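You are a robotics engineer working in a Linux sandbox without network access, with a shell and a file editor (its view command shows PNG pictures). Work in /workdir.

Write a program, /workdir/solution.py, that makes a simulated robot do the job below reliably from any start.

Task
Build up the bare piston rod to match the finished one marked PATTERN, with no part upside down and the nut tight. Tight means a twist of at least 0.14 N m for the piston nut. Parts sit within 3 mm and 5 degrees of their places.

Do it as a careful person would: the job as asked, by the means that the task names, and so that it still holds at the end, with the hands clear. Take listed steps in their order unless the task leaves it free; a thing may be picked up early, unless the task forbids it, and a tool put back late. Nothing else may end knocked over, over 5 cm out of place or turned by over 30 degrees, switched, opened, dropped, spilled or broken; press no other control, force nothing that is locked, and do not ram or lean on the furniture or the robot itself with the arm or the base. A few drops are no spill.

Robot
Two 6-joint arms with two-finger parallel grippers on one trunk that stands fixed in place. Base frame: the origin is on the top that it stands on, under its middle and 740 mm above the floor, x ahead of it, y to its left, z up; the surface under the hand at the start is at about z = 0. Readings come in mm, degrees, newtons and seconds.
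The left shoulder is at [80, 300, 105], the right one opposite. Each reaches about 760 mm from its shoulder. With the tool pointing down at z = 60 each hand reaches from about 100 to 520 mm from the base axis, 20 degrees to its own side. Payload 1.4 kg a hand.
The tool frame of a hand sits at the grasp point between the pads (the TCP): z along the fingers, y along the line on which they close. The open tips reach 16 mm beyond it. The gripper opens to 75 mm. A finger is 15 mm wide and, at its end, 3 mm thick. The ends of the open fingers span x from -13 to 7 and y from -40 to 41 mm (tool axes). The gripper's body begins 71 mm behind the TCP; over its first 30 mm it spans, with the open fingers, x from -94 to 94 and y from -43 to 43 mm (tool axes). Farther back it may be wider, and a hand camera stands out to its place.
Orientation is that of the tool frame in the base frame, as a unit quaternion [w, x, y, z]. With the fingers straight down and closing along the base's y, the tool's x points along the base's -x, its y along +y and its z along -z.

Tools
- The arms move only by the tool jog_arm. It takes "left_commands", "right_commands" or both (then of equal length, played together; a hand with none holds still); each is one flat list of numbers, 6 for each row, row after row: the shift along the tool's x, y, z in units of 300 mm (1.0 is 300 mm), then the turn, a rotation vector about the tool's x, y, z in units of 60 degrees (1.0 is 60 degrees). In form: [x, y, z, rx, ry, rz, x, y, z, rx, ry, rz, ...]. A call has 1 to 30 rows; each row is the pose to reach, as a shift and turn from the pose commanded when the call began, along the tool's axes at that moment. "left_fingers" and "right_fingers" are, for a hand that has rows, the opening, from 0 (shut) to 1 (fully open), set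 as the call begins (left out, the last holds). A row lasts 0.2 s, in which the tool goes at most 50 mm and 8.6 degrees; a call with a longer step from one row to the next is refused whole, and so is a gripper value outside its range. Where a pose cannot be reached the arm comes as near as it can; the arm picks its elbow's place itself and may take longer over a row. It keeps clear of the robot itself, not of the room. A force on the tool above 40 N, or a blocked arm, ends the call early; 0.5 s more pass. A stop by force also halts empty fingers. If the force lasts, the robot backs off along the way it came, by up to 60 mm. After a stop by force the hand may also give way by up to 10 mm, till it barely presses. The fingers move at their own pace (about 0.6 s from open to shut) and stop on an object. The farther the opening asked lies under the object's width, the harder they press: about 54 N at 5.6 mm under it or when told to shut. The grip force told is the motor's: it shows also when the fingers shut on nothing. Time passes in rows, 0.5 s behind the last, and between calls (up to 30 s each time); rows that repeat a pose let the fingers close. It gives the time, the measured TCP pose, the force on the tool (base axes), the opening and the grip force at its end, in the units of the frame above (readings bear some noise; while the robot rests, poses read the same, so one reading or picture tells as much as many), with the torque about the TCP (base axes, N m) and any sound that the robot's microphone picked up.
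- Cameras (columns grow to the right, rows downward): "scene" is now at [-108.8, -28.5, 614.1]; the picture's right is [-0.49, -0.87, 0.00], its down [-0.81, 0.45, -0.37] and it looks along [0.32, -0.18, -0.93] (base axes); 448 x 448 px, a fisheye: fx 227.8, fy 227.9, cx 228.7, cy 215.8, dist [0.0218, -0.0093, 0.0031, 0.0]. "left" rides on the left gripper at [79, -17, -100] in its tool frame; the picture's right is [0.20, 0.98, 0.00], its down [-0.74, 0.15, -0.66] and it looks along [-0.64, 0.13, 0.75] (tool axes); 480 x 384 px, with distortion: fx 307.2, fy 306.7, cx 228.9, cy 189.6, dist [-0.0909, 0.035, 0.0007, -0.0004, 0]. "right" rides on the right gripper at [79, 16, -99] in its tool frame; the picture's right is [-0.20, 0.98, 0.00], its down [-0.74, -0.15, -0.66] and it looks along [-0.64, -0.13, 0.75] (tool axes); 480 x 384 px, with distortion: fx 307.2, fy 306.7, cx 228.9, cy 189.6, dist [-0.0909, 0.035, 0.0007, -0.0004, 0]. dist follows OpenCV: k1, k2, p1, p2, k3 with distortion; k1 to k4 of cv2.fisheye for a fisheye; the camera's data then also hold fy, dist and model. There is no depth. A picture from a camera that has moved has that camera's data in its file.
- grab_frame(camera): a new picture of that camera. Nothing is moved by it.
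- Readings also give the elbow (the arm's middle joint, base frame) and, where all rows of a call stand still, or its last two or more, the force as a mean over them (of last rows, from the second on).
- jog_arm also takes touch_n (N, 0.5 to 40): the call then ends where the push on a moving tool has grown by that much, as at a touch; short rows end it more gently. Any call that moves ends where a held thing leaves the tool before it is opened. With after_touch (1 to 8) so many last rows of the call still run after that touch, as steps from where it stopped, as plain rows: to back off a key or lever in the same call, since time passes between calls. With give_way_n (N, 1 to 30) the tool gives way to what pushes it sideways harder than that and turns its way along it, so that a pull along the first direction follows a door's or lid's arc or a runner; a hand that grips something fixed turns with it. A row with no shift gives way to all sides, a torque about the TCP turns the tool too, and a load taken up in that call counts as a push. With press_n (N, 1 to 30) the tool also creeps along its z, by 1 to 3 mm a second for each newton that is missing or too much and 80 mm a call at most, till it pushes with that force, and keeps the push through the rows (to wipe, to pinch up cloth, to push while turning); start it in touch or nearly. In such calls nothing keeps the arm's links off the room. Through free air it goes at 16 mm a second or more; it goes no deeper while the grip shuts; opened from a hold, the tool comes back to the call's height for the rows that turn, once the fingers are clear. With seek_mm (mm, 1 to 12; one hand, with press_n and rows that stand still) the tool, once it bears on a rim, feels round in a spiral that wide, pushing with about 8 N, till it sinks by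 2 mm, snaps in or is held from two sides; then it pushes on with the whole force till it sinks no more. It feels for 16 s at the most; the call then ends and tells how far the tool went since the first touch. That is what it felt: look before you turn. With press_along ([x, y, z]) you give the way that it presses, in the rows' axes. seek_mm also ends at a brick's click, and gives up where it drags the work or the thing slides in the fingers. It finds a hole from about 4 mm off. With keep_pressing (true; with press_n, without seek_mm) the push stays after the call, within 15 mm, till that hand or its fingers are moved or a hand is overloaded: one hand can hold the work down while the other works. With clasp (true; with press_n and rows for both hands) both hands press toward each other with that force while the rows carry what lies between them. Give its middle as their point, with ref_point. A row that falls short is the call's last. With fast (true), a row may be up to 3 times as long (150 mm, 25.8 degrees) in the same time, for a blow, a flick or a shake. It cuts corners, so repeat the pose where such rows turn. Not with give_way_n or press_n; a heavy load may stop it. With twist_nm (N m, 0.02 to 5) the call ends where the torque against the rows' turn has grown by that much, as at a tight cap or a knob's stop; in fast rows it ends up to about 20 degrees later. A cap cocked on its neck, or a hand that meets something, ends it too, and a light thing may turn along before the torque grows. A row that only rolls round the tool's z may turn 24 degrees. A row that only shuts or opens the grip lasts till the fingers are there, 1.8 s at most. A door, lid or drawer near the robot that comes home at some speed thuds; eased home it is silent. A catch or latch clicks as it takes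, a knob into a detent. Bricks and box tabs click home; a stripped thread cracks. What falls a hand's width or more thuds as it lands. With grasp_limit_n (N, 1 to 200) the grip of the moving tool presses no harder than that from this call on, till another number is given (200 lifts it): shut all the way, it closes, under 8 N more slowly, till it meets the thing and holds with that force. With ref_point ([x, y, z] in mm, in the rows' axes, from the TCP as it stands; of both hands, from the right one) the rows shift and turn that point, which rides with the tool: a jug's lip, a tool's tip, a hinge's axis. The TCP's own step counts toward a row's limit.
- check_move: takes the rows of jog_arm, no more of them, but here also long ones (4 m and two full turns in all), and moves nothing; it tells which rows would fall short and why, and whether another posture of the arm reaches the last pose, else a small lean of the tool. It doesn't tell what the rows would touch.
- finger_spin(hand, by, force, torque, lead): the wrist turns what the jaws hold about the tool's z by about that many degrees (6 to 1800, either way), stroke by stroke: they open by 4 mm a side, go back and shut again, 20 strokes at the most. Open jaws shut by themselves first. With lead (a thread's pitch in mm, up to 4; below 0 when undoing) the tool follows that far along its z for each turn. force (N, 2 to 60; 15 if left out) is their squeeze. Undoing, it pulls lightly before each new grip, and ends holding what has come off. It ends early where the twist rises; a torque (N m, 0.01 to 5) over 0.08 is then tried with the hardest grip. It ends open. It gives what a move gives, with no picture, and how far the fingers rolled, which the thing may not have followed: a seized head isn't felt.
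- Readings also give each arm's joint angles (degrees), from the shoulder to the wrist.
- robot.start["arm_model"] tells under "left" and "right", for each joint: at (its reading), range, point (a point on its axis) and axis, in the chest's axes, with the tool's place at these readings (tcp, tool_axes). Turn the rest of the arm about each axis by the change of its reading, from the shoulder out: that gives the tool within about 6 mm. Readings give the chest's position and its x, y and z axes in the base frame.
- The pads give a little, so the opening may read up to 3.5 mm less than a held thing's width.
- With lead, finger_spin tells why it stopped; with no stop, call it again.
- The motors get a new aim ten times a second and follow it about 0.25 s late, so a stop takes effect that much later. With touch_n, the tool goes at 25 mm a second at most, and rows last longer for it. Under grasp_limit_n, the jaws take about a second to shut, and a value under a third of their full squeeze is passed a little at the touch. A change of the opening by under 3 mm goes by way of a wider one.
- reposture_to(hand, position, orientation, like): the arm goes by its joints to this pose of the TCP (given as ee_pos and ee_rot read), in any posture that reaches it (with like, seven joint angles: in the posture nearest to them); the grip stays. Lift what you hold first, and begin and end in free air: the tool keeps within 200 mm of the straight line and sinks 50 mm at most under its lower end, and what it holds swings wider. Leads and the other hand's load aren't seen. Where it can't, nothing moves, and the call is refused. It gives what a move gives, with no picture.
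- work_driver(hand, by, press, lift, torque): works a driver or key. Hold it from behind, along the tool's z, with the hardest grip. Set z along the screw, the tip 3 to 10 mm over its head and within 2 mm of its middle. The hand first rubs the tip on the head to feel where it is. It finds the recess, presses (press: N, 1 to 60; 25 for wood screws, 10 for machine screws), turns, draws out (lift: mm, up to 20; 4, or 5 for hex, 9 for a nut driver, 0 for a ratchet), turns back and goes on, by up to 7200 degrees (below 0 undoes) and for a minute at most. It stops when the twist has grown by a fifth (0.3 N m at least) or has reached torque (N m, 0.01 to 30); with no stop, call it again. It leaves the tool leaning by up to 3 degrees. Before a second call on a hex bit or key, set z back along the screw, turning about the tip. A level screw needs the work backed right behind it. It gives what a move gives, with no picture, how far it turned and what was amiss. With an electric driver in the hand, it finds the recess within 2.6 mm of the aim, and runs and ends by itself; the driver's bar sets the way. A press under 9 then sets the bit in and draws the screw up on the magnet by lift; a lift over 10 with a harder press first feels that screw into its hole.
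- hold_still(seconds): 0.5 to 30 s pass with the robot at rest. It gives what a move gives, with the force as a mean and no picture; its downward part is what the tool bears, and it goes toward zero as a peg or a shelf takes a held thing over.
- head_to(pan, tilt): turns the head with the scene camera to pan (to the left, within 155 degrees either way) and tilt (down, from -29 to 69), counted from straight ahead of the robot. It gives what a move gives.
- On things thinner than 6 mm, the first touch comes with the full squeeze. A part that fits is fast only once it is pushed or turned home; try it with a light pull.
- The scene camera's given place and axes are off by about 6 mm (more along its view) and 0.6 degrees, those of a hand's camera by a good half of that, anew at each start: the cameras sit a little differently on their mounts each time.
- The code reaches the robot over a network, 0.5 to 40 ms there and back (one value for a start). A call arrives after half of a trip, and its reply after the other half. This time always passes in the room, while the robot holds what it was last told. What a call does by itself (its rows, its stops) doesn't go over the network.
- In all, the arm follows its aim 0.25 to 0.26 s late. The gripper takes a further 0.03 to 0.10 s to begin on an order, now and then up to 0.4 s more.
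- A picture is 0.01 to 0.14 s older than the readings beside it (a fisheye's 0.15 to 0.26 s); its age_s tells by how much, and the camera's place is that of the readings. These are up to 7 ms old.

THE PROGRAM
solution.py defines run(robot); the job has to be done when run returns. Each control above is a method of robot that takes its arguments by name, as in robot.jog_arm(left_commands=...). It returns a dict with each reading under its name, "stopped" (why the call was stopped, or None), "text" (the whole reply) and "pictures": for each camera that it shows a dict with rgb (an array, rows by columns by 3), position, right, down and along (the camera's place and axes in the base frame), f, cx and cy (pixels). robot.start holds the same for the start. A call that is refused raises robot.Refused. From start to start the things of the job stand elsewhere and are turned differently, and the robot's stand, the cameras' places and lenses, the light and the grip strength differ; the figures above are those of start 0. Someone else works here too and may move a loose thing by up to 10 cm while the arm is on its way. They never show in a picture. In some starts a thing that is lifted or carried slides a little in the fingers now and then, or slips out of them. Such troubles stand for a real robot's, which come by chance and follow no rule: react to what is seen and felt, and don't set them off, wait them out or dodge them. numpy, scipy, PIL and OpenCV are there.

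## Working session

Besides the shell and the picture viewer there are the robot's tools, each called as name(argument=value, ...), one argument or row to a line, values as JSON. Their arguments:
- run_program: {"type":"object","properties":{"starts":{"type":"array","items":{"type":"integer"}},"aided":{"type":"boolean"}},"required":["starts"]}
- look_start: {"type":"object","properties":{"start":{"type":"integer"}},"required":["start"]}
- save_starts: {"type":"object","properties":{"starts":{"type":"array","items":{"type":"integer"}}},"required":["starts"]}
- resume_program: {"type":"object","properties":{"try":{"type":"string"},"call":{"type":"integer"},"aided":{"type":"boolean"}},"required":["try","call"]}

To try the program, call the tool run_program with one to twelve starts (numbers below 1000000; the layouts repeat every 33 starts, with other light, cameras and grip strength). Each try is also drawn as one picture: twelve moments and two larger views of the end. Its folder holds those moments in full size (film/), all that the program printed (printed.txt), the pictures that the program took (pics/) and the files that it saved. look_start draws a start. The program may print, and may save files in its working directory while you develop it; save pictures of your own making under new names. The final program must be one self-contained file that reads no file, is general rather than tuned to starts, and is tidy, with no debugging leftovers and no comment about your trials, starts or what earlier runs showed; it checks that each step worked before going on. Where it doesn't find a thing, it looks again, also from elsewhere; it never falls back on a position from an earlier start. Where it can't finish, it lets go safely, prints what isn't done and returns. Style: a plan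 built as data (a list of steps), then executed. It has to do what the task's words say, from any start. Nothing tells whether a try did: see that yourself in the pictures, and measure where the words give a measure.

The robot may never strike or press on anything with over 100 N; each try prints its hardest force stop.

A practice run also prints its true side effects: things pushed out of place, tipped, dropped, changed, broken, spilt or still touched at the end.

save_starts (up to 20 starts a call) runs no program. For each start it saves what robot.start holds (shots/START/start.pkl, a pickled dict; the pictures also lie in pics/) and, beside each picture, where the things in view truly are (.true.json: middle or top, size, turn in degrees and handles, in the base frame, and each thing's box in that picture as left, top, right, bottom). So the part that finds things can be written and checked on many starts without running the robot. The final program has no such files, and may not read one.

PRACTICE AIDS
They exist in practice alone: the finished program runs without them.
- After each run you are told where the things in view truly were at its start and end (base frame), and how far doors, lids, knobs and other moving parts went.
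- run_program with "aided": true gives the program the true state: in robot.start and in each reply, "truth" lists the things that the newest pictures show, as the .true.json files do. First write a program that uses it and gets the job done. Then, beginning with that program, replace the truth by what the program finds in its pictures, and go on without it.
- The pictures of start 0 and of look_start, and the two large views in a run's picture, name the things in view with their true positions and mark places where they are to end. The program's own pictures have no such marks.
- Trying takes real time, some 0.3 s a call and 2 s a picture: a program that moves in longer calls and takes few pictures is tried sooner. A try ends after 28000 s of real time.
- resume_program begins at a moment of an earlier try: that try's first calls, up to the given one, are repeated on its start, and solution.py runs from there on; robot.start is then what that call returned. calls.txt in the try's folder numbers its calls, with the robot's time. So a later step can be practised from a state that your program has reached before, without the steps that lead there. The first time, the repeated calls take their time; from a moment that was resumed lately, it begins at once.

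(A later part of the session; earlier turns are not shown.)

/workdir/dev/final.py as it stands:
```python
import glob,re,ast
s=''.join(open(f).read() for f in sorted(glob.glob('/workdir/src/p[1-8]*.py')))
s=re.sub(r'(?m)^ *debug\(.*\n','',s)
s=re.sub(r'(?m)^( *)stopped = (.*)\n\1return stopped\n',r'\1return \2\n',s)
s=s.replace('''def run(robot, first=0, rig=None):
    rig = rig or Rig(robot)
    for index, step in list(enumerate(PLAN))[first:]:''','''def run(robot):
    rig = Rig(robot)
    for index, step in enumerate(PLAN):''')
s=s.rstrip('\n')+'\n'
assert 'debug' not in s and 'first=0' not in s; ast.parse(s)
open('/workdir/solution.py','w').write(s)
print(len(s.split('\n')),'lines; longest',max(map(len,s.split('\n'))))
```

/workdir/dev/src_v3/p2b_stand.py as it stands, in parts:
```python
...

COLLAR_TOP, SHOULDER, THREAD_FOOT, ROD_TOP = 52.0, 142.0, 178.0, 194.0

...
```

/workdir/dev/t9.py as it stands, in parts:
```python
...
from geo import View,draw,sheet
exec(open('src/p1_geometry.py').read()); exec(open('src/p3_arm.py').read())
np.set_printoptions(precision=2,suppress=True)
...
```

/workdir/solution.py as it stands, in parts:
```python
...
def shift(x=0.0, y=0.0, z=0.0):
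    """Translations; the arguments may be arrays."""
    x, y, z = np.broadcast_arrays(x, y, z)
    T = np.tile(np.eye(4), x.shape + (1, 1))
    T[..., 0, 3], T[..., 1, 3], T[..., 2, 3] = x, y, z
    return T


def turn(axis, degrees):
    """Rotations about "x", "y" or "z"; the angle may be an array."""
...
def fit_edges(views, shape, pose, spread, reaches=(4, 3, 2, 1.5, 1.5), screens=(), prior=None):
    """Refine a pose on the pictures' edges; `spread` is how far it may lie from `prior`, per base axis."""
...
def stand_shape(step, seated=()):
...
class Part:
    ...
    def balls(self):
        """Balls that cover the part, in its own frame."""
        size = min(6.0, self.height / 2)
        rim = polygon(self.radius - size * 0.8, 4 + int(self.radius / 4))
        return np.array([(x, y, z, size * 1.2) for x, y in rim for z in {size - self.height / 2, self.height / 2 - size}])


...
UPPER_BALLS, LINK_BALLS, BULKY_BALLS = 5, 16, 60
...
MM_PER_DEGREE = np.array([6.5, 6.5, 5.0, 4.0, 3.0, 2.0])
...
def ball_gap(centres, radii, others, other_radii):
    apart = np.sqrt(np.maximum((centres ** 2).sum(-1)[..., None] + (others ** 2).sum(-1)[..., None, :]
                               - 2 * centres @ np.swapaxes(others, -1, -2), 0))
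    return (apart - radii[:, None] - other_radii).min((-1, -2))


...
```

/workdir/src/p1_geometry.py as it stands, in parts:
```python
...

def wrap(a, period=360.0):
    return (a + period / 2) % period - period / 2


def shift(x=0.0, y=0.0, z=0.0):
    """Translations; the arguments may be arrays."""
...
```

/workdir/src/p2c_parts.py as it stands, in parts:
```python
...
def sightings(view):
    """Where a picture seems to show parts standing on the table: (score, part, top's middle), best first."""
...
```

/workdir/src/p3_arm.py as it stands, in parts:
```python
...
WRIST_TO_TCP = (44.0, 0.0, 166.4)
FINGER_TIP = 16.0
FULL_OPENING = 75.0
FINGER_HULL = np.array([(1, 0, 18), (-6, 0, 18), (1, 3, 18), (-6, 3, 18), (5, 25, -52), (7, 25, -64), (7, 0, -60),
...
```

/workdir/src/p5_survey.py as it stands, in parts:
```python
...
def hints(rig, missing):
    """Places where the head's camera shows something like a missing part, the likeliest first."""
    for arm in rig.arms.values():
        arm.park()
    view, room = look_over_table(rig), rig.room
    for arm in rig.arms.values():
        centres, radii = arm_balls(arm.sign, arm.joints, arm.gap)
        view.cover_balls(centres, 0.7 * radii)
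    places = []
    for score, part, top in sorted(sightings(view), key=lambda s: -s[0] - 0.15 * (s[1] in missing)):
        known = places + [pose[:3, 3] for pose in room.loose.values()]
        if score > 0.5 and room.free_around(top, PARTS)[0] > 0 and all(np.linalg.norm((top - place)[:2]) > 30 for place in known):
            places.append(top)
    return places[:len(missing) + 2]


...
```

```bash
cd /workdir; sed -n 1500,1815p solution.py
```

```text
    head = Shape(1).cylinder(5.6, THREAD_FOOT, ROD_TOP, (False, True), chamfer=0.5)
    for part in (PISTON, RING):
        if part in room.seated:
            part.added_to(head, part.seat)
    top = apply(search(view, head, guess, reach, screens=screens), ROD_TOP * UP)
    foot = search(view, plate_shape(3), guess, reach, screens=[*screens, (whole, guess @ shift(z=12))])[:3, 3]
    start = shift(*top) @ swing(guess[:3, 2], top - foot) @ shift(*-guess[:3, 3]) @ guess @ shift(z=-ROD_TOP)
    fit = fit_edges([view], whole, start, (4, 4, 2, 1, 1, 1), (4, 3, 2, 1.5, 1.5), screens, prior=guess)
    if fit.quality < 0.3:
        raise Trouble("the rod's end does not show well")
    return fit.pose


def side_view(rig, guess, parts, doubt=1):
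    """A picture of a stand that bears these parts, and the stand's pose in it; `doubt` widens the search."""
    view = view_of(rig, apply(guess, 115 * UP), (200 + 10 * doubt, 240 + 20 * doubt), 34)
    if view is None:
        raise Trouble("no hand gets a view of the rod")
    shape = stand_shape(3, parts)
    start = search(view, shape, guess, 19 * doubt, (-2.5, 0, 2.5), (0, -20, 20)[:doubt])
    fit = fit_edges([view], shape, start, doubt * np.array([6, 6, 4, 1.2, 1.2, 2.5]), (5, 4, 3, 2, 1.5, 1.5))
    if fit.quality < 0.35:
        raise Trouble("the rod does not show well from the side")
    return view, fit.pose


def fit_on_rod(view, stand, part, heights, others):
    """The best fit of a part at about one of these heights on a rod that also bears the others; in the stand's frame."""
    screens = [(stand_shape(9, others), stand)]
    fit = max((fit_edges([view], part.shape, stand @ shift(z=height) @ spin, (0.8, 0.8, 2, 0.8, 0.8, 15), (3, 2, 1.5, 1.5), screens)
               for height in heights for spin in part.spins), key=lambda fit: fit.quality)
    return Fit(inv(stand) @ fit.pose, fit.quality)


def compare(view, stand):
    """Check that a stand bears all parts, each at its seat."""
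    for part in PARTS:
        fit = fit_on_rod(view, stand, part, [part.seat], [other for other in PARTS if other is not part])
        if fit.quality < 0.35 or abs(fit.pose[2, 3] - part.seat) > 3:
            raise Trouble(f"the {part.name} is not seen in its place")


def inspect(rig, part, expected):
    """A part's pose in the stand's frame, or None. At other heights than the expected ones, three views must agree."""
    others, sights = [other for other in rig.room.seated if other is not part], []
    for _ in range(3):
        sights.append(side_view(rig, rig.room.stand, others))
        fit = fit_on_rod(*sights[-1], part, expected, others)
        if fit.quality > 0.42:
            return fit.pose
    fit = max((min((fit_on_rod(*sight, part, [height], others) for sight in sights), key=lambda fit: fit.quality)
               for height in np.arange(part.seat, hover_height(part) - 9, 3)), key=lambda fit: fit.quality)
    return fit.pose if fit.quality > 0.35 else None


def come_over_rod(arm, part, grip):
    """Sight the rod from beside its end and move over it; gives its pose and the hand's turn about it."""
    arm.other.park()
    spin = turn("z", AZIMUTHS[rod_reach(arm, part, grip).argmax()])
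    offsets = turn("z", [0, 45, -45, 90, -90])[:, :3, :3] @ unit(-grip[:3, 2] * [1, 1, 0]) * (1.5 * part.radius + 14)
    beside = arm.rig.room.stand @ spin @ shift(*offsets.T) @ shift(z=hover_height(part)) @ grip
    arm.travel(beside[np.minimum(arm.comfort(beside[:, None], arm.gap, ("rod", part)), 3).argmax()])
    view = arm.look()
    if arm.part:
        measure_held(arm, view)
        grip = inv(arm.held)
    stand = sight_rod(arm.rig.room, view, [(part.shape, arm.pose @ arm.held)] if arm.part else [])
    arm.settle(stand @ spin @ shift(z=hover_height(part)) @ grip, 2)
    return stand, spin


def sight_past_load(arm, stand):
    """Measure the held part and, in the same picture, the stand under it; gives the stand's pose."""
    view = arm.look()
    measure_held(arm, view)
    fit = fit_edges([view], stand_shape(3, arm.rig.room.seated), stand, (2, 2, 1, 0.5, 0.5, 0.5), (5, 4, 3, 2, 1.5),
                    [(arm.part.shape, arm.pose @ arm.held)])
    return fit.pose if fit.quality > 0.3 else stand


def line_up(arm):
    """Hold the part right over the rod's end; gives the stand's pose and the part's turn about the rod."""
    part = arm.part
    stand, spin = come_over_rod(arm, part, inv(arm.held))
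    arm.settle(stand @ spin @ shift(z=hover_height(part) - 7) @ inv(arm.held), 1.2)
    stand = sight_past_load(arm, stand)
    arm.settle(stand @ spin @ shift(z=hover_height(part) - 9) @ inv(arm.held), 0.6)
    return stand, spin


def take_again(rig, part, height):
    """Grip a part that has stuck on the rod at this height; gives the arm, the stand's pose and the part's turn."""
    grip = grip_on(0, -40, part.pinch)
    arm = max(rig.arms.values(), key=lambda arm: rod_reach(arm, part, grip).max())
    arm.set_fingers(opening_for(part))
    stand, spin = come_over_rod(arm, part, grip)
    arm.settle(stand @ spin @ shift(z=height) @ grip, 1.5)
    close_on(arm, part, stand @ spin @ shift(z=height))
    arm.stance = part.on_end[0]
    return arm, stand, spin


def lower(arm, stand, spin, goal):
    """Slide the held part down the rod till its middle is at `goal`, let go of it and rise again."""
    def height():
        return (inv(stand) @ arm.pose @ arm.held)[2, 3]

    def at(z):
        return stand @ spin @ shift(z=z) @ inv(arm.held)

    def push_to(z, force):
        return arm.jog(line_of(arm.pose, at(z), 3), touch_n=force)

    def meets_thread():
        push_to(goal - 2, 9)
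        seen = inv(sight_past_load(arm, stand)) @ arm.pose @ arm.held
        return height() < goal + 3 and np.linalg.norm(apply(seen, [0, 0, -part.height / 2])[:2]) < 1.4

    def passes_ledge():
        for attempt in range(6):
            if height() < past:
                break
            if attempt % 2:
                arm.press_down(8, seek_mm=4)
            else:
                push_to(max(ledge - 10, goal - 2), 9)
        return height() < past

    def push_home():
        arm.set_fingers(0, LIGHT_GRIP)
        arm.glide(at(height()))
        for _ in range(3):
            if push_to(goal - 1, 14) and height() > goal + 5:
                arm.press_down(12)
            if height() < goal + 5:
                break
            measure_held(arm, arm.look())

    part = arm.part
    ledge = part.ledge + part.height / 2
    past = ledge - min(3, 0.6 * (ledge - goal))
    for z in np.arange(ledge + 3, height() - 4, 11)[::-1]:
        if push_to(z, 12):
            break
    if meets_thread() if part is NUT else passes_ledge():
        if height() > goal + 5:
            push_home()
        let_go(arm, part.width + 12)
    arm.glide(at(hover_height(part)))
    if arm.part:
        raise Trouble(f"the {part.name} does not go onto the rod")


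def mount(rig, part):
    """Put a part on the rod, from wherever it is now, and see that it sits there."""
    room, goal = rig.room, NUT_RESTS if part is NUT else part.seat
    if room.maybe_on_rod is not part or rig.holder(part):
        arm = fetch(rig, part)
        stand, spin = line_up(arm)
        room.maybe_on_rod, room.last_seen[part] = part, stand[:3, 3]
        lower(arm, stand, spin, goal)
    pose = inspect(rig, part, [goal])
    if pose is None:
        room.maybe_on_rod = None
        raise Trouble(f"the {part.name} is not on the rod")
    if pose[2, 3] > goal + 2.5:
        lower(*take_again(rig, part, pose[2, 3]), goal)
        raise Trouble(f"the {part.name} had stuck on the rod")
    room.seated.append(part)
    room.maybe_on_rod = None


def choose_stroke(rig, nut):
    """The arm, and its poses about the nut's middle over one clockwise stroke that starts on the flats."""
    options = []
    for arm, pitch, sweep in itertools.product(rig.arms.values(), (30, 35, 40, 45, 50), (120, 60)):
        ways = grip_on(heading(nut) + np.arange(0, 360, 60)[:, None] - np.arange(0, sweep + 1, 7.5), pitch, (6, 6))
        tested = np.concatenate([ways[:, :1] @ shift(z=-45), ways[:, ::2]], 1)
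        rating = arm.comfort(rig.room.stand @ shift(z=NUT.seat + 6) @ tested, NUT_OPENING, ("rod", "clutter"))
        options.append((min(rating.max(), sweep / 20) + rating.max() / 100 + pitch / 1000, arm, ways[rating.argmax()]))
    rating, arm, way = max(options, key=lambda option: option[0])
    if rating < 0.5:
        raise Trouble("no hand has room to turn the nut")
    return arm, way


def twist(arm, way):
    """Turn the gripped nut through one stroke, in small steps once it resists; gives whether it has come tight."""
    gap, readings = arm.gap, [0.0]
    if arm.jog(way[1:], twist_nm=0.25):
        done = int(np.argmin([arm.miss(pose) for pose in way]))
        for _ in range(2 * (len(way) - 1 - done)):
            arm.send([to_vector(inv(way[0]) @ way[1]) / 2 / ROW_UNITS])
            readings.append(arm.reading("torque")[2])
            if min(readings[-2:]) > TIGHT or arm.gap > gap + 0.7:
                return True
    return False


def tighten(rig):
    """Screw the nut down, stroke by stroke, till its twist has grown."""
    room, heights = rig.room, np.arange(NUT.seat, NUT_RESTS + 1, 2.5)
    nut = inspect(rig, NUT, heights) if NUT in room.seated else None
    if nut is None:
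        room.seated = list(PARTS[:-1])
        mount(rig, NUT)
        raise Trouble("the nut had come off the rod")
    arm, stroke = choose_stroke(rig, nut)
    sweep = 7.5 * (len(stroke) - 1)
    heights = (nut[2, 3] - np.arange(0, 10, sweep / 360) * THREAD_PITCH).clip(NUT.seat + 3)
    arm.other.park()
    arm.travel(room.stand @ shift(z=heights[0]) @ stroke[0] @ shift(z=-45), NUT_OPENING)
    stand = sight_rod(room, arm.look())
    arm.settle(stand @ shift(z=heights[0]) @ stroke[0] @ shift(z=-20), 1.5)
    for height in heights:
        way = stand @ shift(z=height) @ stroke
        arm.settle(way[0], 1.2)
        arm.set_fingers(0)
        if not NUT.width - 4 < arm.gap < NUT.width + 3:
            raise Trouble("the fingers missed the nut")
        tight = twist(arm, shift(z=-1.5) @ way)
        arm.set_fingers(NUT_OPENING)
        if tight:
            arm.glide(arm.pose @ shift(z=-45))
            nut = inspect(rig, NUT, [NUT.seat])
            if nut is None or nut[2, 3] > NUT.seat + 3:
                raise Trouble("the nut resists before it is down")
            return
        arm.jog(way[::-1][1:])
    raise Trouble("the nut does not come tight")


# -------------------------------------------------------------------- the plan

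def read_pattern(rig):
    """See that the PATTERN bears the parts as they are listed, and where it stands."""
    view, pattern = side_view(rig, rig.room.pattern, PARTS, doubt=3)
    compare(view, pattern)
    rig.room.pattern = shift(*pattern[:2, 3]) @ turn("z", heading(pattern))


def check_rod(rig):
    compare(*side_view(rig, rig.room.stand, PARTS))


def clear_hands(rig):
    for arm in rig.arms.values():
        if arm.part is not None:
            set_down(arm)
    for arm in rig.arms.values():
        arm.park()


def recover(rig):
    """After a setback: see what the hands still hold and get them into free air."""
    rig.call("hold_still", seconds=1.5)
    for arm in rig.arms.values():
        if arm.part is not None and arm.gap < arm.part.width - 5:
            rig.room.last_seen[arm.part], arm.part = arm.pose[:3, 3], None
        if arm.reading("grasp_force") > 5:
            arm.set_fingers(0 if arm.part else min(arm.gap + 14, FULL_OPENING))
        arm.withdraw()


@dataclass
class Step:
    name: str
    action: callable
    arguments: tuple = ()
    tries: int = 4


PLAN = [
    Step("find the rod and the PATTERN", find_the_stands),
    *[Step(f"calibrate the {side} arm", calibrate, (side,)) for side in SIDES],
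    Step("read the PATTERN", read_pattern),
    Step("find the loose parts", find_parts, tries=8),
    *[Step(f"put the {part.name} on the rod", mount, (part,), tries=12) for part in PARTS],
    Step("screw the nut tight", tighten, tries=6),
    Step("compare the rod with the PATTERN", check_rod),
    Step("clear the hands", clear_hands),
]


def carry_out(rig, step):
    """Try a step till it works; a vain search of the whole table counts as five tries."""
    used = 0
    while used < step.tries:
        try:
            if used and rig.room:
                recover(rig)
            step.action(rig, *step.arguments)
            for arm in rig.arms.values():
                arm.shunned = []
            return True
        except (Trouble, ValueError) as trouble:
            print(f"{step.name}: {trouble}")
            used += 5 if isinstance(trouble, Lost) else 1
    return False


def run(robot):
    rig = Rig(robot)
    for index, step in enumerate(PLAN):
        if not carry_out(rig, step):
            print("Not done: " + "; ".join(left.name for left in PLAN[index:-1]))
            if rig.room:
                carry_out(rig, Step("get free", recover))
                carry_out(rig, PLAN[-1])
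            return
    print("Done.")
```

```bash
cd /workdir; cp -r src dev/src_v4; python - <<'E'
import re
def sub(f,a,b):
    p='/workdir/src/'+f; s=open(p).read(); assert s.count(a)==1,(f,a,s.count(a)); open(p,'w').write(s.replace(a,b))
sub('p1_geometry.py','''def wrap(a, period=360.0):
    return (a + period / 2) % period - period / 2


''','')
sub('p3_arm.py','FINGER_TIP = 16.0\n','')
sub('p2b_stand.py','COLLAR_TOP, SHOULDER, THREAD_FOOT, ROD_TOP = 52.0, 142.0, 178.0, 194.0','SHOULDER, THREAD_FOOT, ROD_TOP = 142.0, 178.0, 194.0')
sub('p5_survey.py','for score, part, top in sorted(sightings(view), key=lambda s: -s[0] - 0.15','for score, _, top in sorted(sightings(view), key=lambda s: -s[0] - 0.15')
E
grep -n "wrap(" -r src dev/full.py dev/harness.py; python dev/final.py; python dev/lint.py; awk 'length>130{print FILENAME": "FNR": "$0}' src/p*.py; python -c "import solution"
```

```text
1806 lines; longest 134
unused def run
unused name quality 335
unused name covariance 338
unused name SPREAD 1045
unused name FLOOR 1046
unused name action 1762
undefined set()
src/p2c_parts.py: 130:     debug("tumbled", part.name, [(round(fit.quality, 2), round(fit.support), fit.pose[:3, 3].round().tolist()) for fit in sorted(fits, key=lambda f: -f.support)[:2]])
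src/p5_survey.py: 92:             costs = np.linalg.norm((joints - arm.joints) * MM_PER_DEGREE, axis=1) + 12 * abs(steep - elevation) - arm.sign * target[1]
src/p6_skills.py: 123:     debug("in hand", part.name, support, options[7][0], held[:3, 3] - arm.held[:3, 3], round(angle(held[:3, 2], arm.held[:3, 2]), 1), arm.gap, tr(arm.rig, part))
src/p6_skills.py: 176:     places = shift(rig.rng.uniform(150, 430, n), rig.rng.uniform(-330, 330, n)) @ turn("z", rig.rng.uniform(0, 360, n)) @ arm.stance
src/p6_skills.py: 203:     glands = places @ turn("z", rng.uniform(-180, 180, n)) @ turn("y", rng.uniform(40, 140, n)) @ turn("z", rng.uniform(-180, 180, n))
src/p6_skills.py: 214:             apart = [ball_gap(centres[:LINK_BALLS], radii[:LINK_BALLS], *other) for (centres, radii), other in (balls, balls[::-1])]
src/p7_rod.py: 44:     fit = max((fit_edges([view], part.shape, stand @ shift(z=height) @ spin, (0.8, 0.8, 2, 0.8, 0.8, 15), (3, 2, 1.5, 1.5), screens)
src/p7_rod.py: 131:         debug("   push", z - goal, height() - goal, where(arm, stand @ spin), arm.reading("force"), (stopped or "")[27:62], tr(arm.rig, part))
```

```bash
cd /workdir; python - <<'E'
def sub(f,a,b):
    p='/workdir/src/'+f; s=open(p).read(); assert s.count(a)==1,(f,a,s.count(a)); open(p,'w').write(s.replace(a,b))
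sub('p5_survey.py',"""            costs = np.linalg.norm((joints - arm.joints) * MM_PER_DEGREE, axis=1) + 12 * abs(steep - elevation) - arm.sign * target[1]
""","""            costs = np.linalg.norm((joints - arm.joints) * MM_PER_DEGREE, axis=1)
            costs += 12 * abs(steep - elevation) - arm.sign * target[1]
""")
sub('p6_skills.py',"""    places = shift(rig.rng.uniform(150, 430, n), rig.rng.uniform(-330, 330, n)) @ turn("z", rig.rng.uniform(0, 360, n)) @ arm.stance
""","""    spots = shift(rig.rng.uniform(150, 430, n), rig.rng.uniform(-330, 330, n))
    places = spots @ turn("z", rig.rng.uniform(0, 360, n)) @ arm.stance
""")
sub('p6_skills.py',"""    glands = places @ turn("z", rng.uniform(-180, 180, n)) @ turn("y", rng.uniform(40, 140, n)) @ turn("z", rng.uniform(-180, 180, n))
""","""    yaw, tilt, roll = (rng.uniform(*span, n) for span in ((-180, 180), (40, 140), (-180, 180)))
    glands = places @ turn("z", yaw) @ turn("y", tilt) @ turn("z", roll)
""")
sub('p6_skills.py',"""            apart = [ball_gap(centres[:LINK_BALLS], radii[:LINK_BALLS], *other) for (centres, radii), other in (balls, balls[::-1])]
""","""            apart = [ball_gap(centres[:LINK_BALLS], radii[:LINK_BALLS], *other)
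                     for (centres, radii), other in (balls, balls[::-1])]
""")
sub('p7_rod.py',"""    screens = [(stand_shape(9, others), stand)]
    fit = max((fit_edges([view], part.shape, stand @ shift(z=height) @ spin, (0.8, 0.8, 2, 0.8, 0.8, 15), (3, 2, 1.5, 1.5), screens)
""","""    screens, spread = [(stand_shape(9, others), stand)], (0.8, 0.8, 2, 0.8, 0.8, 15)
    fit = max((fit_edges([view], part.shape, stand @ shift(z=height) @ spin, spread, (3, 2, 1.5, 1.5), screens)
""")
E
python dev/final.py; python dev/lint.py; python -c "import solution"; cp solution.py dev/final_v1.py
```

```text
1810 lines; longest 130
unused def run
unused name quality 335
unused name covariance 338
unused name SPREAD 1045
unused name FLOOR 1046
unused name action 1766
undefined set()
```

run_program(
  starts=[100,101,102,103,104,105,106,107,108,109,110,111],
)

```text
start 100: the program ran to its end; ended at 588 s after 344 calls; force stops 0; side effects: none; picture: runs/022_start100/film.png
truly, at the start (base frame, mm): cylinder gland middle [379.0, 230.0, 18.0], turned -77.0 degrees; stop tube middle [380.0, -68.0, 15.0], turned 16.0 degrees; banded piston middle [155.0, -223.0, 13.0], turned -26.0 degrees; cushion ring middle [300.0, 234.0, 6.0], turned -172.0 degrees; piston nut middle [390.0, -137.0, 9.0], turned -91.0 degrees
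truly, at the end (base frame, mm): cylinder gland middle [330.0, 25.0, 70.0], turned -53.0 degrees; stop tube middle [330.0, 25.0, 103.0], turned 21.0 degrees; banded piston middle [330.0, 25.0, 155.0], turned 133.0 degrees; cushion ring middle [330.0, 25.0, 174.0], turned 165.0 degrees; piston nut middle [330.0, 25.0, 189.0], turned 14.0 degrees
put the stop tube on the rod: the stop tube is not where it was
Done.

start 101: the program ran to its end; ended at 276 s after 116 calls; force stops 0; side effects: none; picture: runs/022_start101/film.png
truly, at the start (base frame, mm): cylinder gland middle [418.0, 134.0, 18.0], turned -62.0 degrees; stop tube middle [355.0, -196.0, 15.0], turned 129.0 degrees; banded piston middle [446.0, -176.0, 13.0], turned 139.0 degrees; cushion ring middle [302.0, 240.0, 6.0], turned -171.0 degrees; piston nut middle [416.0, -275.0, 9.0], turned -5.0 degrees
truly, at the end (base frame, mm): cylinder gland middle [437.0, 137.0, 26.0], turned -92.0 degrees; stop tube middle [355.0, -196.0, 15.0], turned 129.0 degrees; banded piston middle [446.0, -176.0, 13.0], turned 139.0 degrees; cushion ring middle [302.0, 240.0, 6.0], turned -171.0 degrees
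put the gland on the rod: the gland is not where it was
put the gland on the rod: the left arm was stopped: stopped in row 14 (left hand): the held thing left the tool; the commanded pose is now the measured one
put the gland on the rod: no hand gets at the gland
put the gland on the rod: no hand gets at the gland
put the gland on the rod: no hand gets at the gland
put the gland on the rod: no hand gets at the gland
put the gland on the rod: no hand gets at the gland
put the gland on the rod: no hand gets at the gland
put the gland on the rod: no hand gets at the gland
put the gland on the rod: no hand gets at the gland
put the gland on the rod: no hand gets at the gland
put the gland on the rod: no hand gets at the gland
Not done: put the gland on the rod; put the stop tube on the rod; put the piston on the rod; put the cushion ring on the rod; put the nut on the rod; screw the nut tight; compare the rod with the PATTERN

start 102: the program ran to its end; ended at 731 s after 490 calls; force stops 0; side effects: none; picture: runs/022_start102/film.png
truly, at the start (base frame, mm): cylinder gland middle [297.0, 217.0, 18.0], turned -96.0 degrees; stop tube middle [189.0, -33.0, 15.0], turned 75.0 degrees; banded piston middle [323.0, -228.0, 13.0], turned -153.0 degrees; cushion ring middle [419.0, 327.0, 6.0], turned 142.0 degrees; piston nut middle [236.0, -302.0, 9.0], turned 3.0 degrees
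truly, at the end (base frame, mm): cylinder gland middle [330.0, 25.0, 70.0], turned -138.0 degrees; stop tube middle [330.0, 25.0, 103.0], turned -57.0 degrees; banded piston middle [330.0, 25.0, 155.0], turned 117.0 degrees; cushion ring middle [330.0, 25.0, 174.0], turned 69.0 degrees; piston nut middle [330.0, 25.0, 189.0], turned -122.0 degrees
put the nut on the rod: the right arm was stopped on its way: stopped in row 10 (right hand): the held thing left the tool; the commanded pose is now the measured one
put the nut on the rod: the right arm was stopped: stopped in row 12 (right hand): the held thing left the tool; the commanded pose is now the measured one
Done.

start 103: the program ran to its end; ended at 664 s after 425 calls; force stops 0; side effects: none; picture: runs/022_start103/film.png
truly, at the start (base frame, mm): cylinder gland middle [340.0, 164.0, 18.0], turned -103.0 degrees; stop tube middle [455.0, -185.0, 15.0], turned 98.0 degrees; banded piston middle [271.0, -329.0, 13.0], turned -6.0 degrees; cushion ring middle [367.0, 93.0, 6.0], turned 1.0 degrees; piston nut middle [440.0, -94.0, 9.0], turned -53.0 degrees
truly, at the end (base frame, mm): cylinder gland middle [330.0, -25.0, 70.0], turned -157.0 degrees; stop tube middle [330.0, -25.0, 103.0], turned 116.0 degrees; banded piston middle [330.0, -25.0, 155.0], turned 16.0 degrees; cushion ring middle [330.0, -25.0, 174.0], turned 117.0 degrees; piston nut middle [330.0, -25.0, 189.0], turned -76.0 degrees
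Done.

start 104: the program ran to its end; ended at 910 s after 571 calls; force stops 0; side effects: none; picture: runs/022_start104/film.png
truly, at the start (base frame, mm): cylinder gland middle [225.0, 100.0, 18.0], turned -90.0 degrees; stop tube middle [202.0, -211.0, 15.0], turned -54.0 degrees; cushion ring middle [313.0, 144.0, 6.0], turned -42.0 degrees; piston nut middle [137.0, -105.0, 9.0], turned 32.0 degrees
truly, at the end (base frame, mm): cylinder gland middle [230.0, -75.0, 70.0], turned 135.0 degrees; stop tube middle [230.0, -75.0, 103.0], turned 77.0 degrees; banded piston middle [230.0, -75.0, 155.0], turned 7.0 degrees; cushion ring middle [230.0, -75.0, 174.0], turned -74.0 degrees; piston nut middle [230.0, -75.0, 189.0], turned -111.0 degrees
put the gland on the rod: the left arm was stopped: stopped in row 11 (left hand): the held thing left the tool; the commanded pose is now the measured one
put the gland on the rod: the right arm was stopped on its way: stopped in row 9 (right hand): the held thing left the tool; the commanded pose is now the measured one
put the stop tube on the rod: the right arm was stopped on its way: stopped in row 13 (right hand): the held thing left the tool; the commanded pose is now the measured one
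put the piston on the rod: the right arm was stopped on its way: stopped in row 13 (right hand): the held thing left the tool; the commanded pose is now the measured one
put the piston on the rod: the right arm was stopped on its way: stopped in row 29 (right hand): the held thing left the tool; the commanded pose is now the measured one
put the cushion ring on the rod: the left arm was stopped: stopped in row 11 (left hand): the held thing left the tool; the commanded pose is now the measured one
Done.

start 105: the program ran to its end; ended at 668 s after 434 calls; force stops 0; side effects: none; picture: runs/022_start105/film.png
truly, at the start (base frame, mm): 
truly, at the end (base frame, mm): cylinder gland middle [286.0, 39.0, 70.0], turned -172.0 degrees; stop tube middle [287.0, 39.0, 103.0], turned -93.0 degrees; banded piston middle [286.0, 39.0, 155.0], turned -164.0 degrees; cushion ring middle [286.0, 39.0, 174.0], turned 6.0 degrees; piston nut middle [286.0, 39.0, 189.0], turned -57.0 degrees
Done.

start 106: the program ran to its end; ended at 649 s after 357 calls; force stops 0; side effects: none; picture: runs/022_start106/film.png
truly, at the start (base frame, mm): cylinder gland middle [273.0, 181.0, 18.0], turned -69.0 degrees; stop tube middle [287.0, -209.0, 15.0], turned 2.0 degrees; banded piston middle [315.0, -29.0, 13.0], turned 149.0 degrees; cushion ring middle [276.0, 54.0, 6.0], turned -119.0 degrees
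truly, at the end (base frame, mm): cylinder gland middle [380.0, 75.0, 70.0], turned 67.0 degrees; stop tube middle [380.0, 75.0, 103.0], turned 33.0 degrees; banded piston middle [380.0, 75.0, 155.0], turned 29.0 degrees; cushion ring middle [380.0, 75.0, 174.0], turned 109.0 degrees; piston nut middle [380.0, 75.0, 189.0], turned -95.0 degrees
Done.

start 107: the program ran to its end; ended at 595 s after 355 calls; force stops 0; side effects: none; picture: runs/022_start107/film.png
truly, at the start (base frame, mm): cylinder gland middle [233.0, 138.0, 18.0], turned -86.0 degrees; stop tube middle [432.0, -199.0, 15.0], turned 73.0 degrees; banded piston middle [462.0, -81.0, 13.0], turned -6.0 degrees; cushion ring middle [369.0, -138.0, 6.0], turned 98.0 degrees; piston nut middle [234.0, -143.0, 9.0], turned 52.0 degrees
truly, at the end (base frame, mm): cylinder gland middle [380.0, -25.0, 70.0], turned -135.0 degrees; stop tube middle [380.0, -25.0, 103.0], turned 81.0 degrees; banded piston middle [380.0, -25.0, 155.0], turned -10.0 degrees; cushion ring middle [380.0, -25.0, 174.0], turned 122.0 degrees; piston nut middle [380.0, -25.0, 189.0], turned 158.0 degrees
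put the gland on the rod: the gland is not where it was
put the gland on the rod: the gland is not where it was
Done.

start 108: the program ran to its end; ended at 662 s after 386 calls; force stops 0; side effects: none; picture: runs/022_start108/film.png
truly, at the start (base frame, mm): cylinder gland middle [216.0, 184.0, 18.0], turned -75.0 degrees; stop tube middle [239.0, 49.0, 15.0], turned 76.0 degrees; banded piston middle [465.0, 107.0, 13.0], turned 121.0 degrees; cushion ring middle [370.0, 140.0, 6.0], turned 84.0 degrees
truly, at the end (base frame, mm): cylinder gland middle [330.0, 25.0, 70.0], turned 174.0 degrees; stop tube middle [330.0, 25.0, 103.0], turned 51.0 degrees; banded piston middle [330.0, 25.0, 155.0], turned 124.0 degrees; cushion ring middle [330.0, 25.0, 174.0], turned -152.0 degrees; piston nut middle [330.0, 25.0, 189.0], turned 174.0 degrees
put the nut on the rod: the right arm was stopped on its way: stopped in row 20 (right hand): the held thing left the tool; the commanded pose is now the measured one
Done.

start 109: the program ran to its end; ended at 584 s after 334 calls; force stops 0; side effects: none; picture: runs/022_start109/film.png
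truly, at the start (base frame, mm): cylinder gland middle [208.0, 236.0, 18.0], turned -91.0 degrees; stop tube middle [305.0, -202.0, 15.0], turned 8.0 degrees; banded piston middle [260.0, 156.0, 13.0], turned 109.0 degrees; cushion ring middle [342.0, 151.0, 6.0], turned 99.0 degrees
truly, at the end (base frame, mm): cylinder gland middle [280.0, 25.0, 70.0], turned -169.0 degrees; stop tube middle [280.0, 25.0, 103.0], turned -95.0 degrees; banded piston middle [280.0, 25.0, 155.0], turned -12.0 degrees; cushion ring middle [280.0, 25.0, 174.0], turned 104.0 degrees; piston nut middle [280.0, 25.0, 189.0], turned -174.0 degrees
Done.

start 110: the program ran to its end; ended at 689 s after 444 calls; force stops 0; side effects: none; picture: runs/022_start110/film.png
truly, at the start (base frame, mm): cylinder gland middle [410.0, 114.0, 18.0], turned -95.0 degrees; stop tube middle [224.0, -204.0, 15.0], turned -144.0 degrees; banded piston middle [149.0, -78.0, 13.0], turned -56.0 degrees; cushion ring middle [449.0, -36.0, 6.0], turned -12.0 degrees; piston nut middle [436.0, -300.0, 9.0], turned 14.0 degrees
truly, at the end (base frame, mm): cylinder gland middle [330.0, -75.0, 70.0], turned -149.0 degrees; stop tube middle [330.0, -75.0, 103.0], turned -144.0 degrees; banded piston middle [330.0, -75.0, 155.0], turned 167.0 degrees; cushion ring middle [330.0, -75.0, 174.0], turned -18.0 degrees; piston nut middle [330.0, -75.0, 189.0], turned 155.0 degrees
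put the gland on the rod: the gland is not where it was
put the gland on the rod: the gland is not where it was
Done.

start 111: the program ran to its end; ended at 652 s after 378 calls; force stops 0; side effects: none; picture: runs/022_start111/film.png
truly, at the start (base frame, mm): cylinder gland middle [297.0, 157.0, 18.0], turned -59.0 degrees; stop tube middle [259.0, -207.0, 15.0], turned -66.0 degrees; banded piston middle [514.0, 194.0, 13.0], turned 51.0 degrees; cushion ring middle [367.0, -46.0, 6.0], turned -21.0 degrees
truly, at the end (base frame, mm): cylinder gland middle [380.0, 75.0, 70.0], turned 157.0 degrees; stop tube middle [380.0, 75.0, 103.0], turned 98.0 degrees; banded piston middle [380.0, 75.0, 155.0], turned 14.0 degrees; cushion ring middle [380.0, 75.0, 174.0], turned -22.0 degrees; piston nut middle [380.0, 75.0, 189.0], turned 143.0 degrees
put the stop tube on the rod: the stop tube is not where it was
put the stop tube on the rod: the stop tube is not where it was
Done.
```

View /workdir/runs/022_start101/film.png

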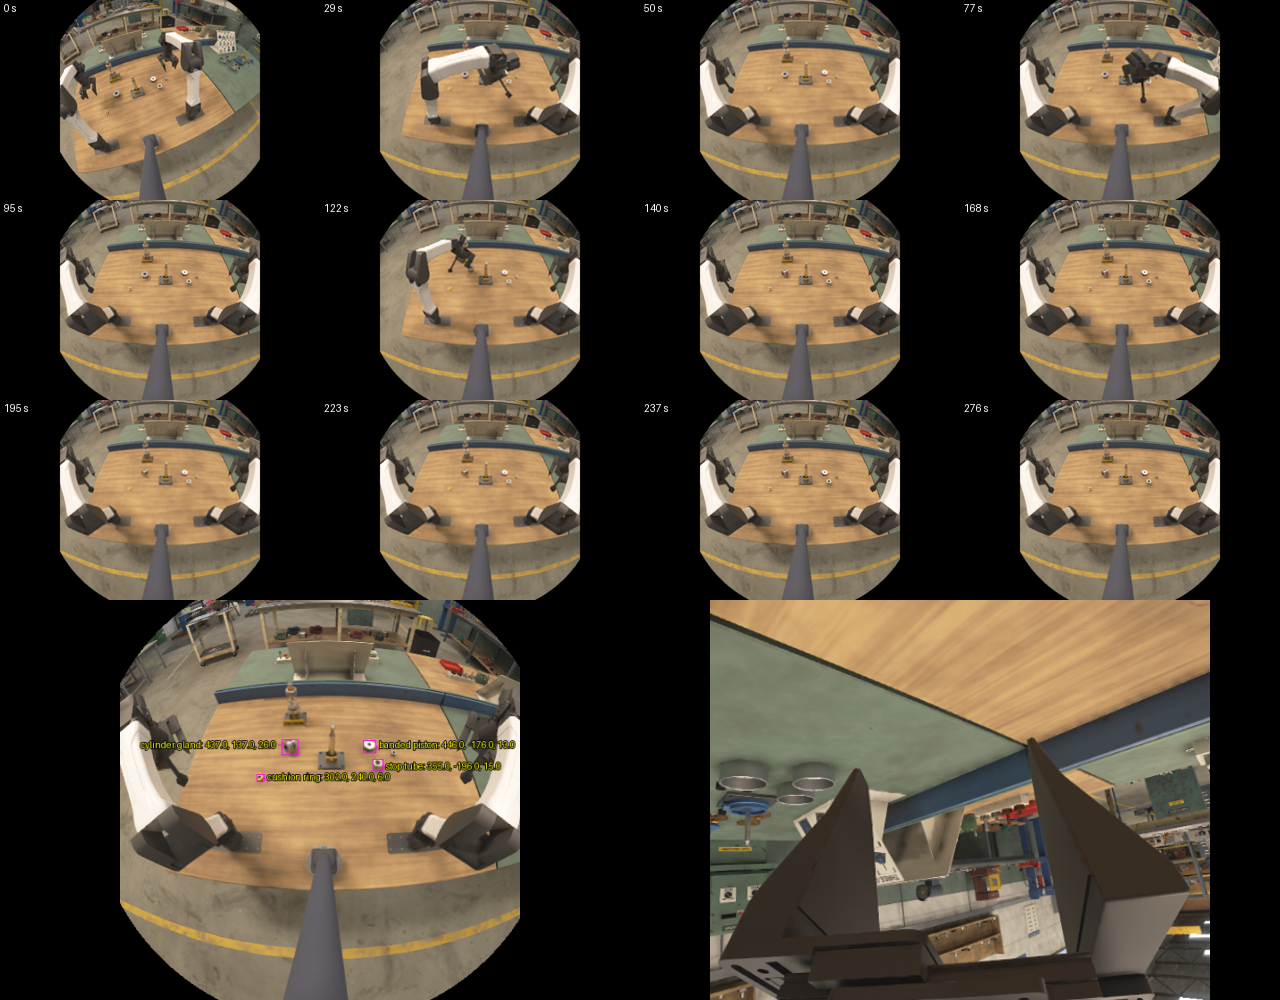

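View /workdir/runs/022_start104/film.png

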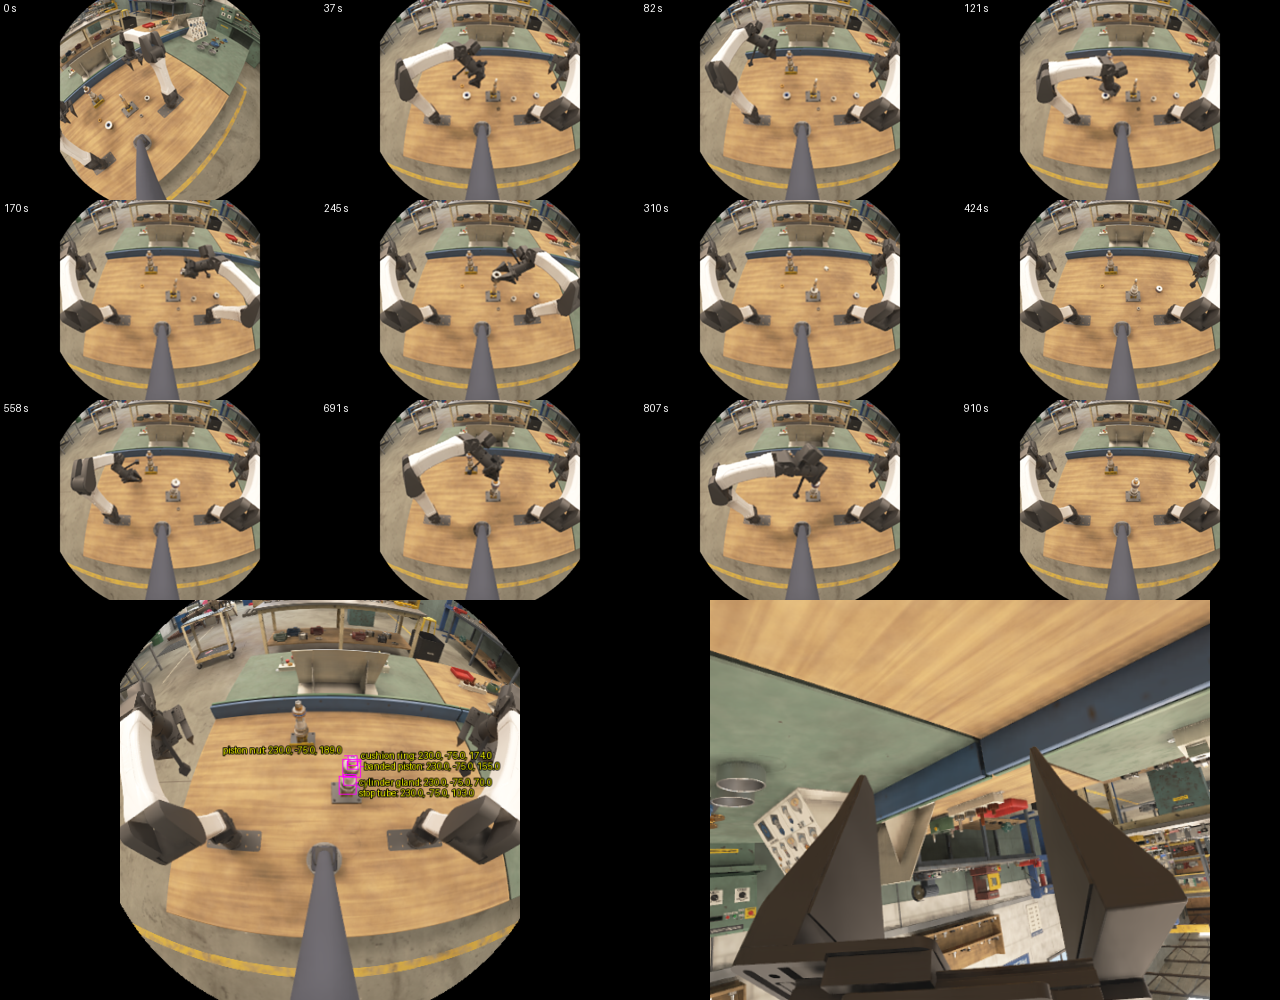

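```bash
cd /workdir; ls runs/022_start101 runs/022_start101/pics | head -80; cat runs/022_start101/calls.txt | cut -c1-170 | tail -75
```

```text
runs/022_start101:
calls.txt
film
film.png
pics
printed.txt
solution.py

runs/022_start101/pics:
000_left.json
000_left.png
000_right.json
000_right.png
000_scene.json
000_scene.png
002_scene.json
002_scene.png
006_left.json
006_left.png
008_left.json
008_left.png
012_left.json
012_left.png
015_left.json
015_left.png
017_left.json
017_left.png
020_left.json
020_left.png
023_left.json
023_left.png
027_right.json
027_right.png
030_right.json
030_right.png
034_right.json
034_right.png
037_right.json
037_right.png
040_right.json
040_right.png
042_right.json
042_right.png
045_right.json
045_right.png
049_left.json
049_left.png
051_scene.json
051_scene.png
053_right.json
053_right.png
056_right.json
056_right.png
060_left.json
060_left.png
062_left.json
062_left.png
065_left.json
065_left.png
069_left.json
069_left.png
072_left.json
072_left.png
077_left.json
077_left.png
084_scene.json
084_scene.png
087_left.json
087_left.png
091_scene.json
091_scene.png
093_left.json
093_left.png
097_scene.json
097_scene.png
099_left.json
099_left.png
103_scene.json
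103_scene.png
105_left.json
42 101.1 s jog_arm
43 101.1 s grab_frame
44 104.6 s jog_arm
45 107.8 s jog_arm
46 107.8 s grab_frame
47 110.1 s jog_arm
48 110.1 s grab_frame
49 114.8 s jog_arm
50 114.8 s grab_frame
51 120.3 s hold_still
52 122.1 s jog_arm
53 122.1 s grab_frame
54 124.4 s jog_arm
55 125.7 s jog_arm
56 125.7 s grab_frame
57 127.4 s jog_arm
58 128.1 s jog_arm
59 128.9 s jog_arm
60 128.9 s grab_frame
61 130.4 s jog_arm
62 133.9 s jog_arm
63 135.9 s hold_still
64 136.8 s jog_arm
65 140.5 s jog_arm
66 140.5 s grab_frame
67 142.1 s jog_arm
68 145.7 s jog_arm
69 145.7 s grab_frame
70 151.5 s hold_still
71 155.1 s jog_arm
72 155.1 s grab_frame
73 159.0 s jog_arm
74 159.0 s grab_frame
75 164.5 s hold_still
76 167.9 s jog_arm
77 167.9 s grab_frame
78 172.6 s jog_arm
79 172.7 s grab_frame
80 178.4 s hold_still
81 182.5 s jog_arm
82 182.6 s grab_frame
83 186.2 s jog_arm
84 186.2 s grab_frame
85 191.9 s hold_still
86 195.3 s jog_arm
87 195.3 s grab_frame
88 199.6 s jog_arm
89 199.7 s grab_frame
90 205.6 s hold_still
91 209.4 s jog_arm
92 209.4 s grab_frame
93 213.3 s jog_arm
94 213.3 s grab_frame
95 219.3 s hold_still
96 222.6 s jog_arm
97 222.7 s grab_frame
98 227.2 s jog_arm
99 227.2 s grab_frame
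100 233.0 s hold_still
101 237.0 s jog_arm
102 237.0 s grab_frame
103 240.6 s jog_arm
104 240.6 s grab_frame
105 246.3 s hold_still
106 249.3 s jog_arm
107 249.3 s grab_frame
108 253.4 s jog_arm
109 253.4 s grab_frame
110 259.7 s hold_still
111 263.3 s jog_arm
112 263.3 s grab_frame
113 266.9 s jog_arm
114 266.9 s grab_frame
115 273.1 s hold_still
116 276.3 s jog_arm
```

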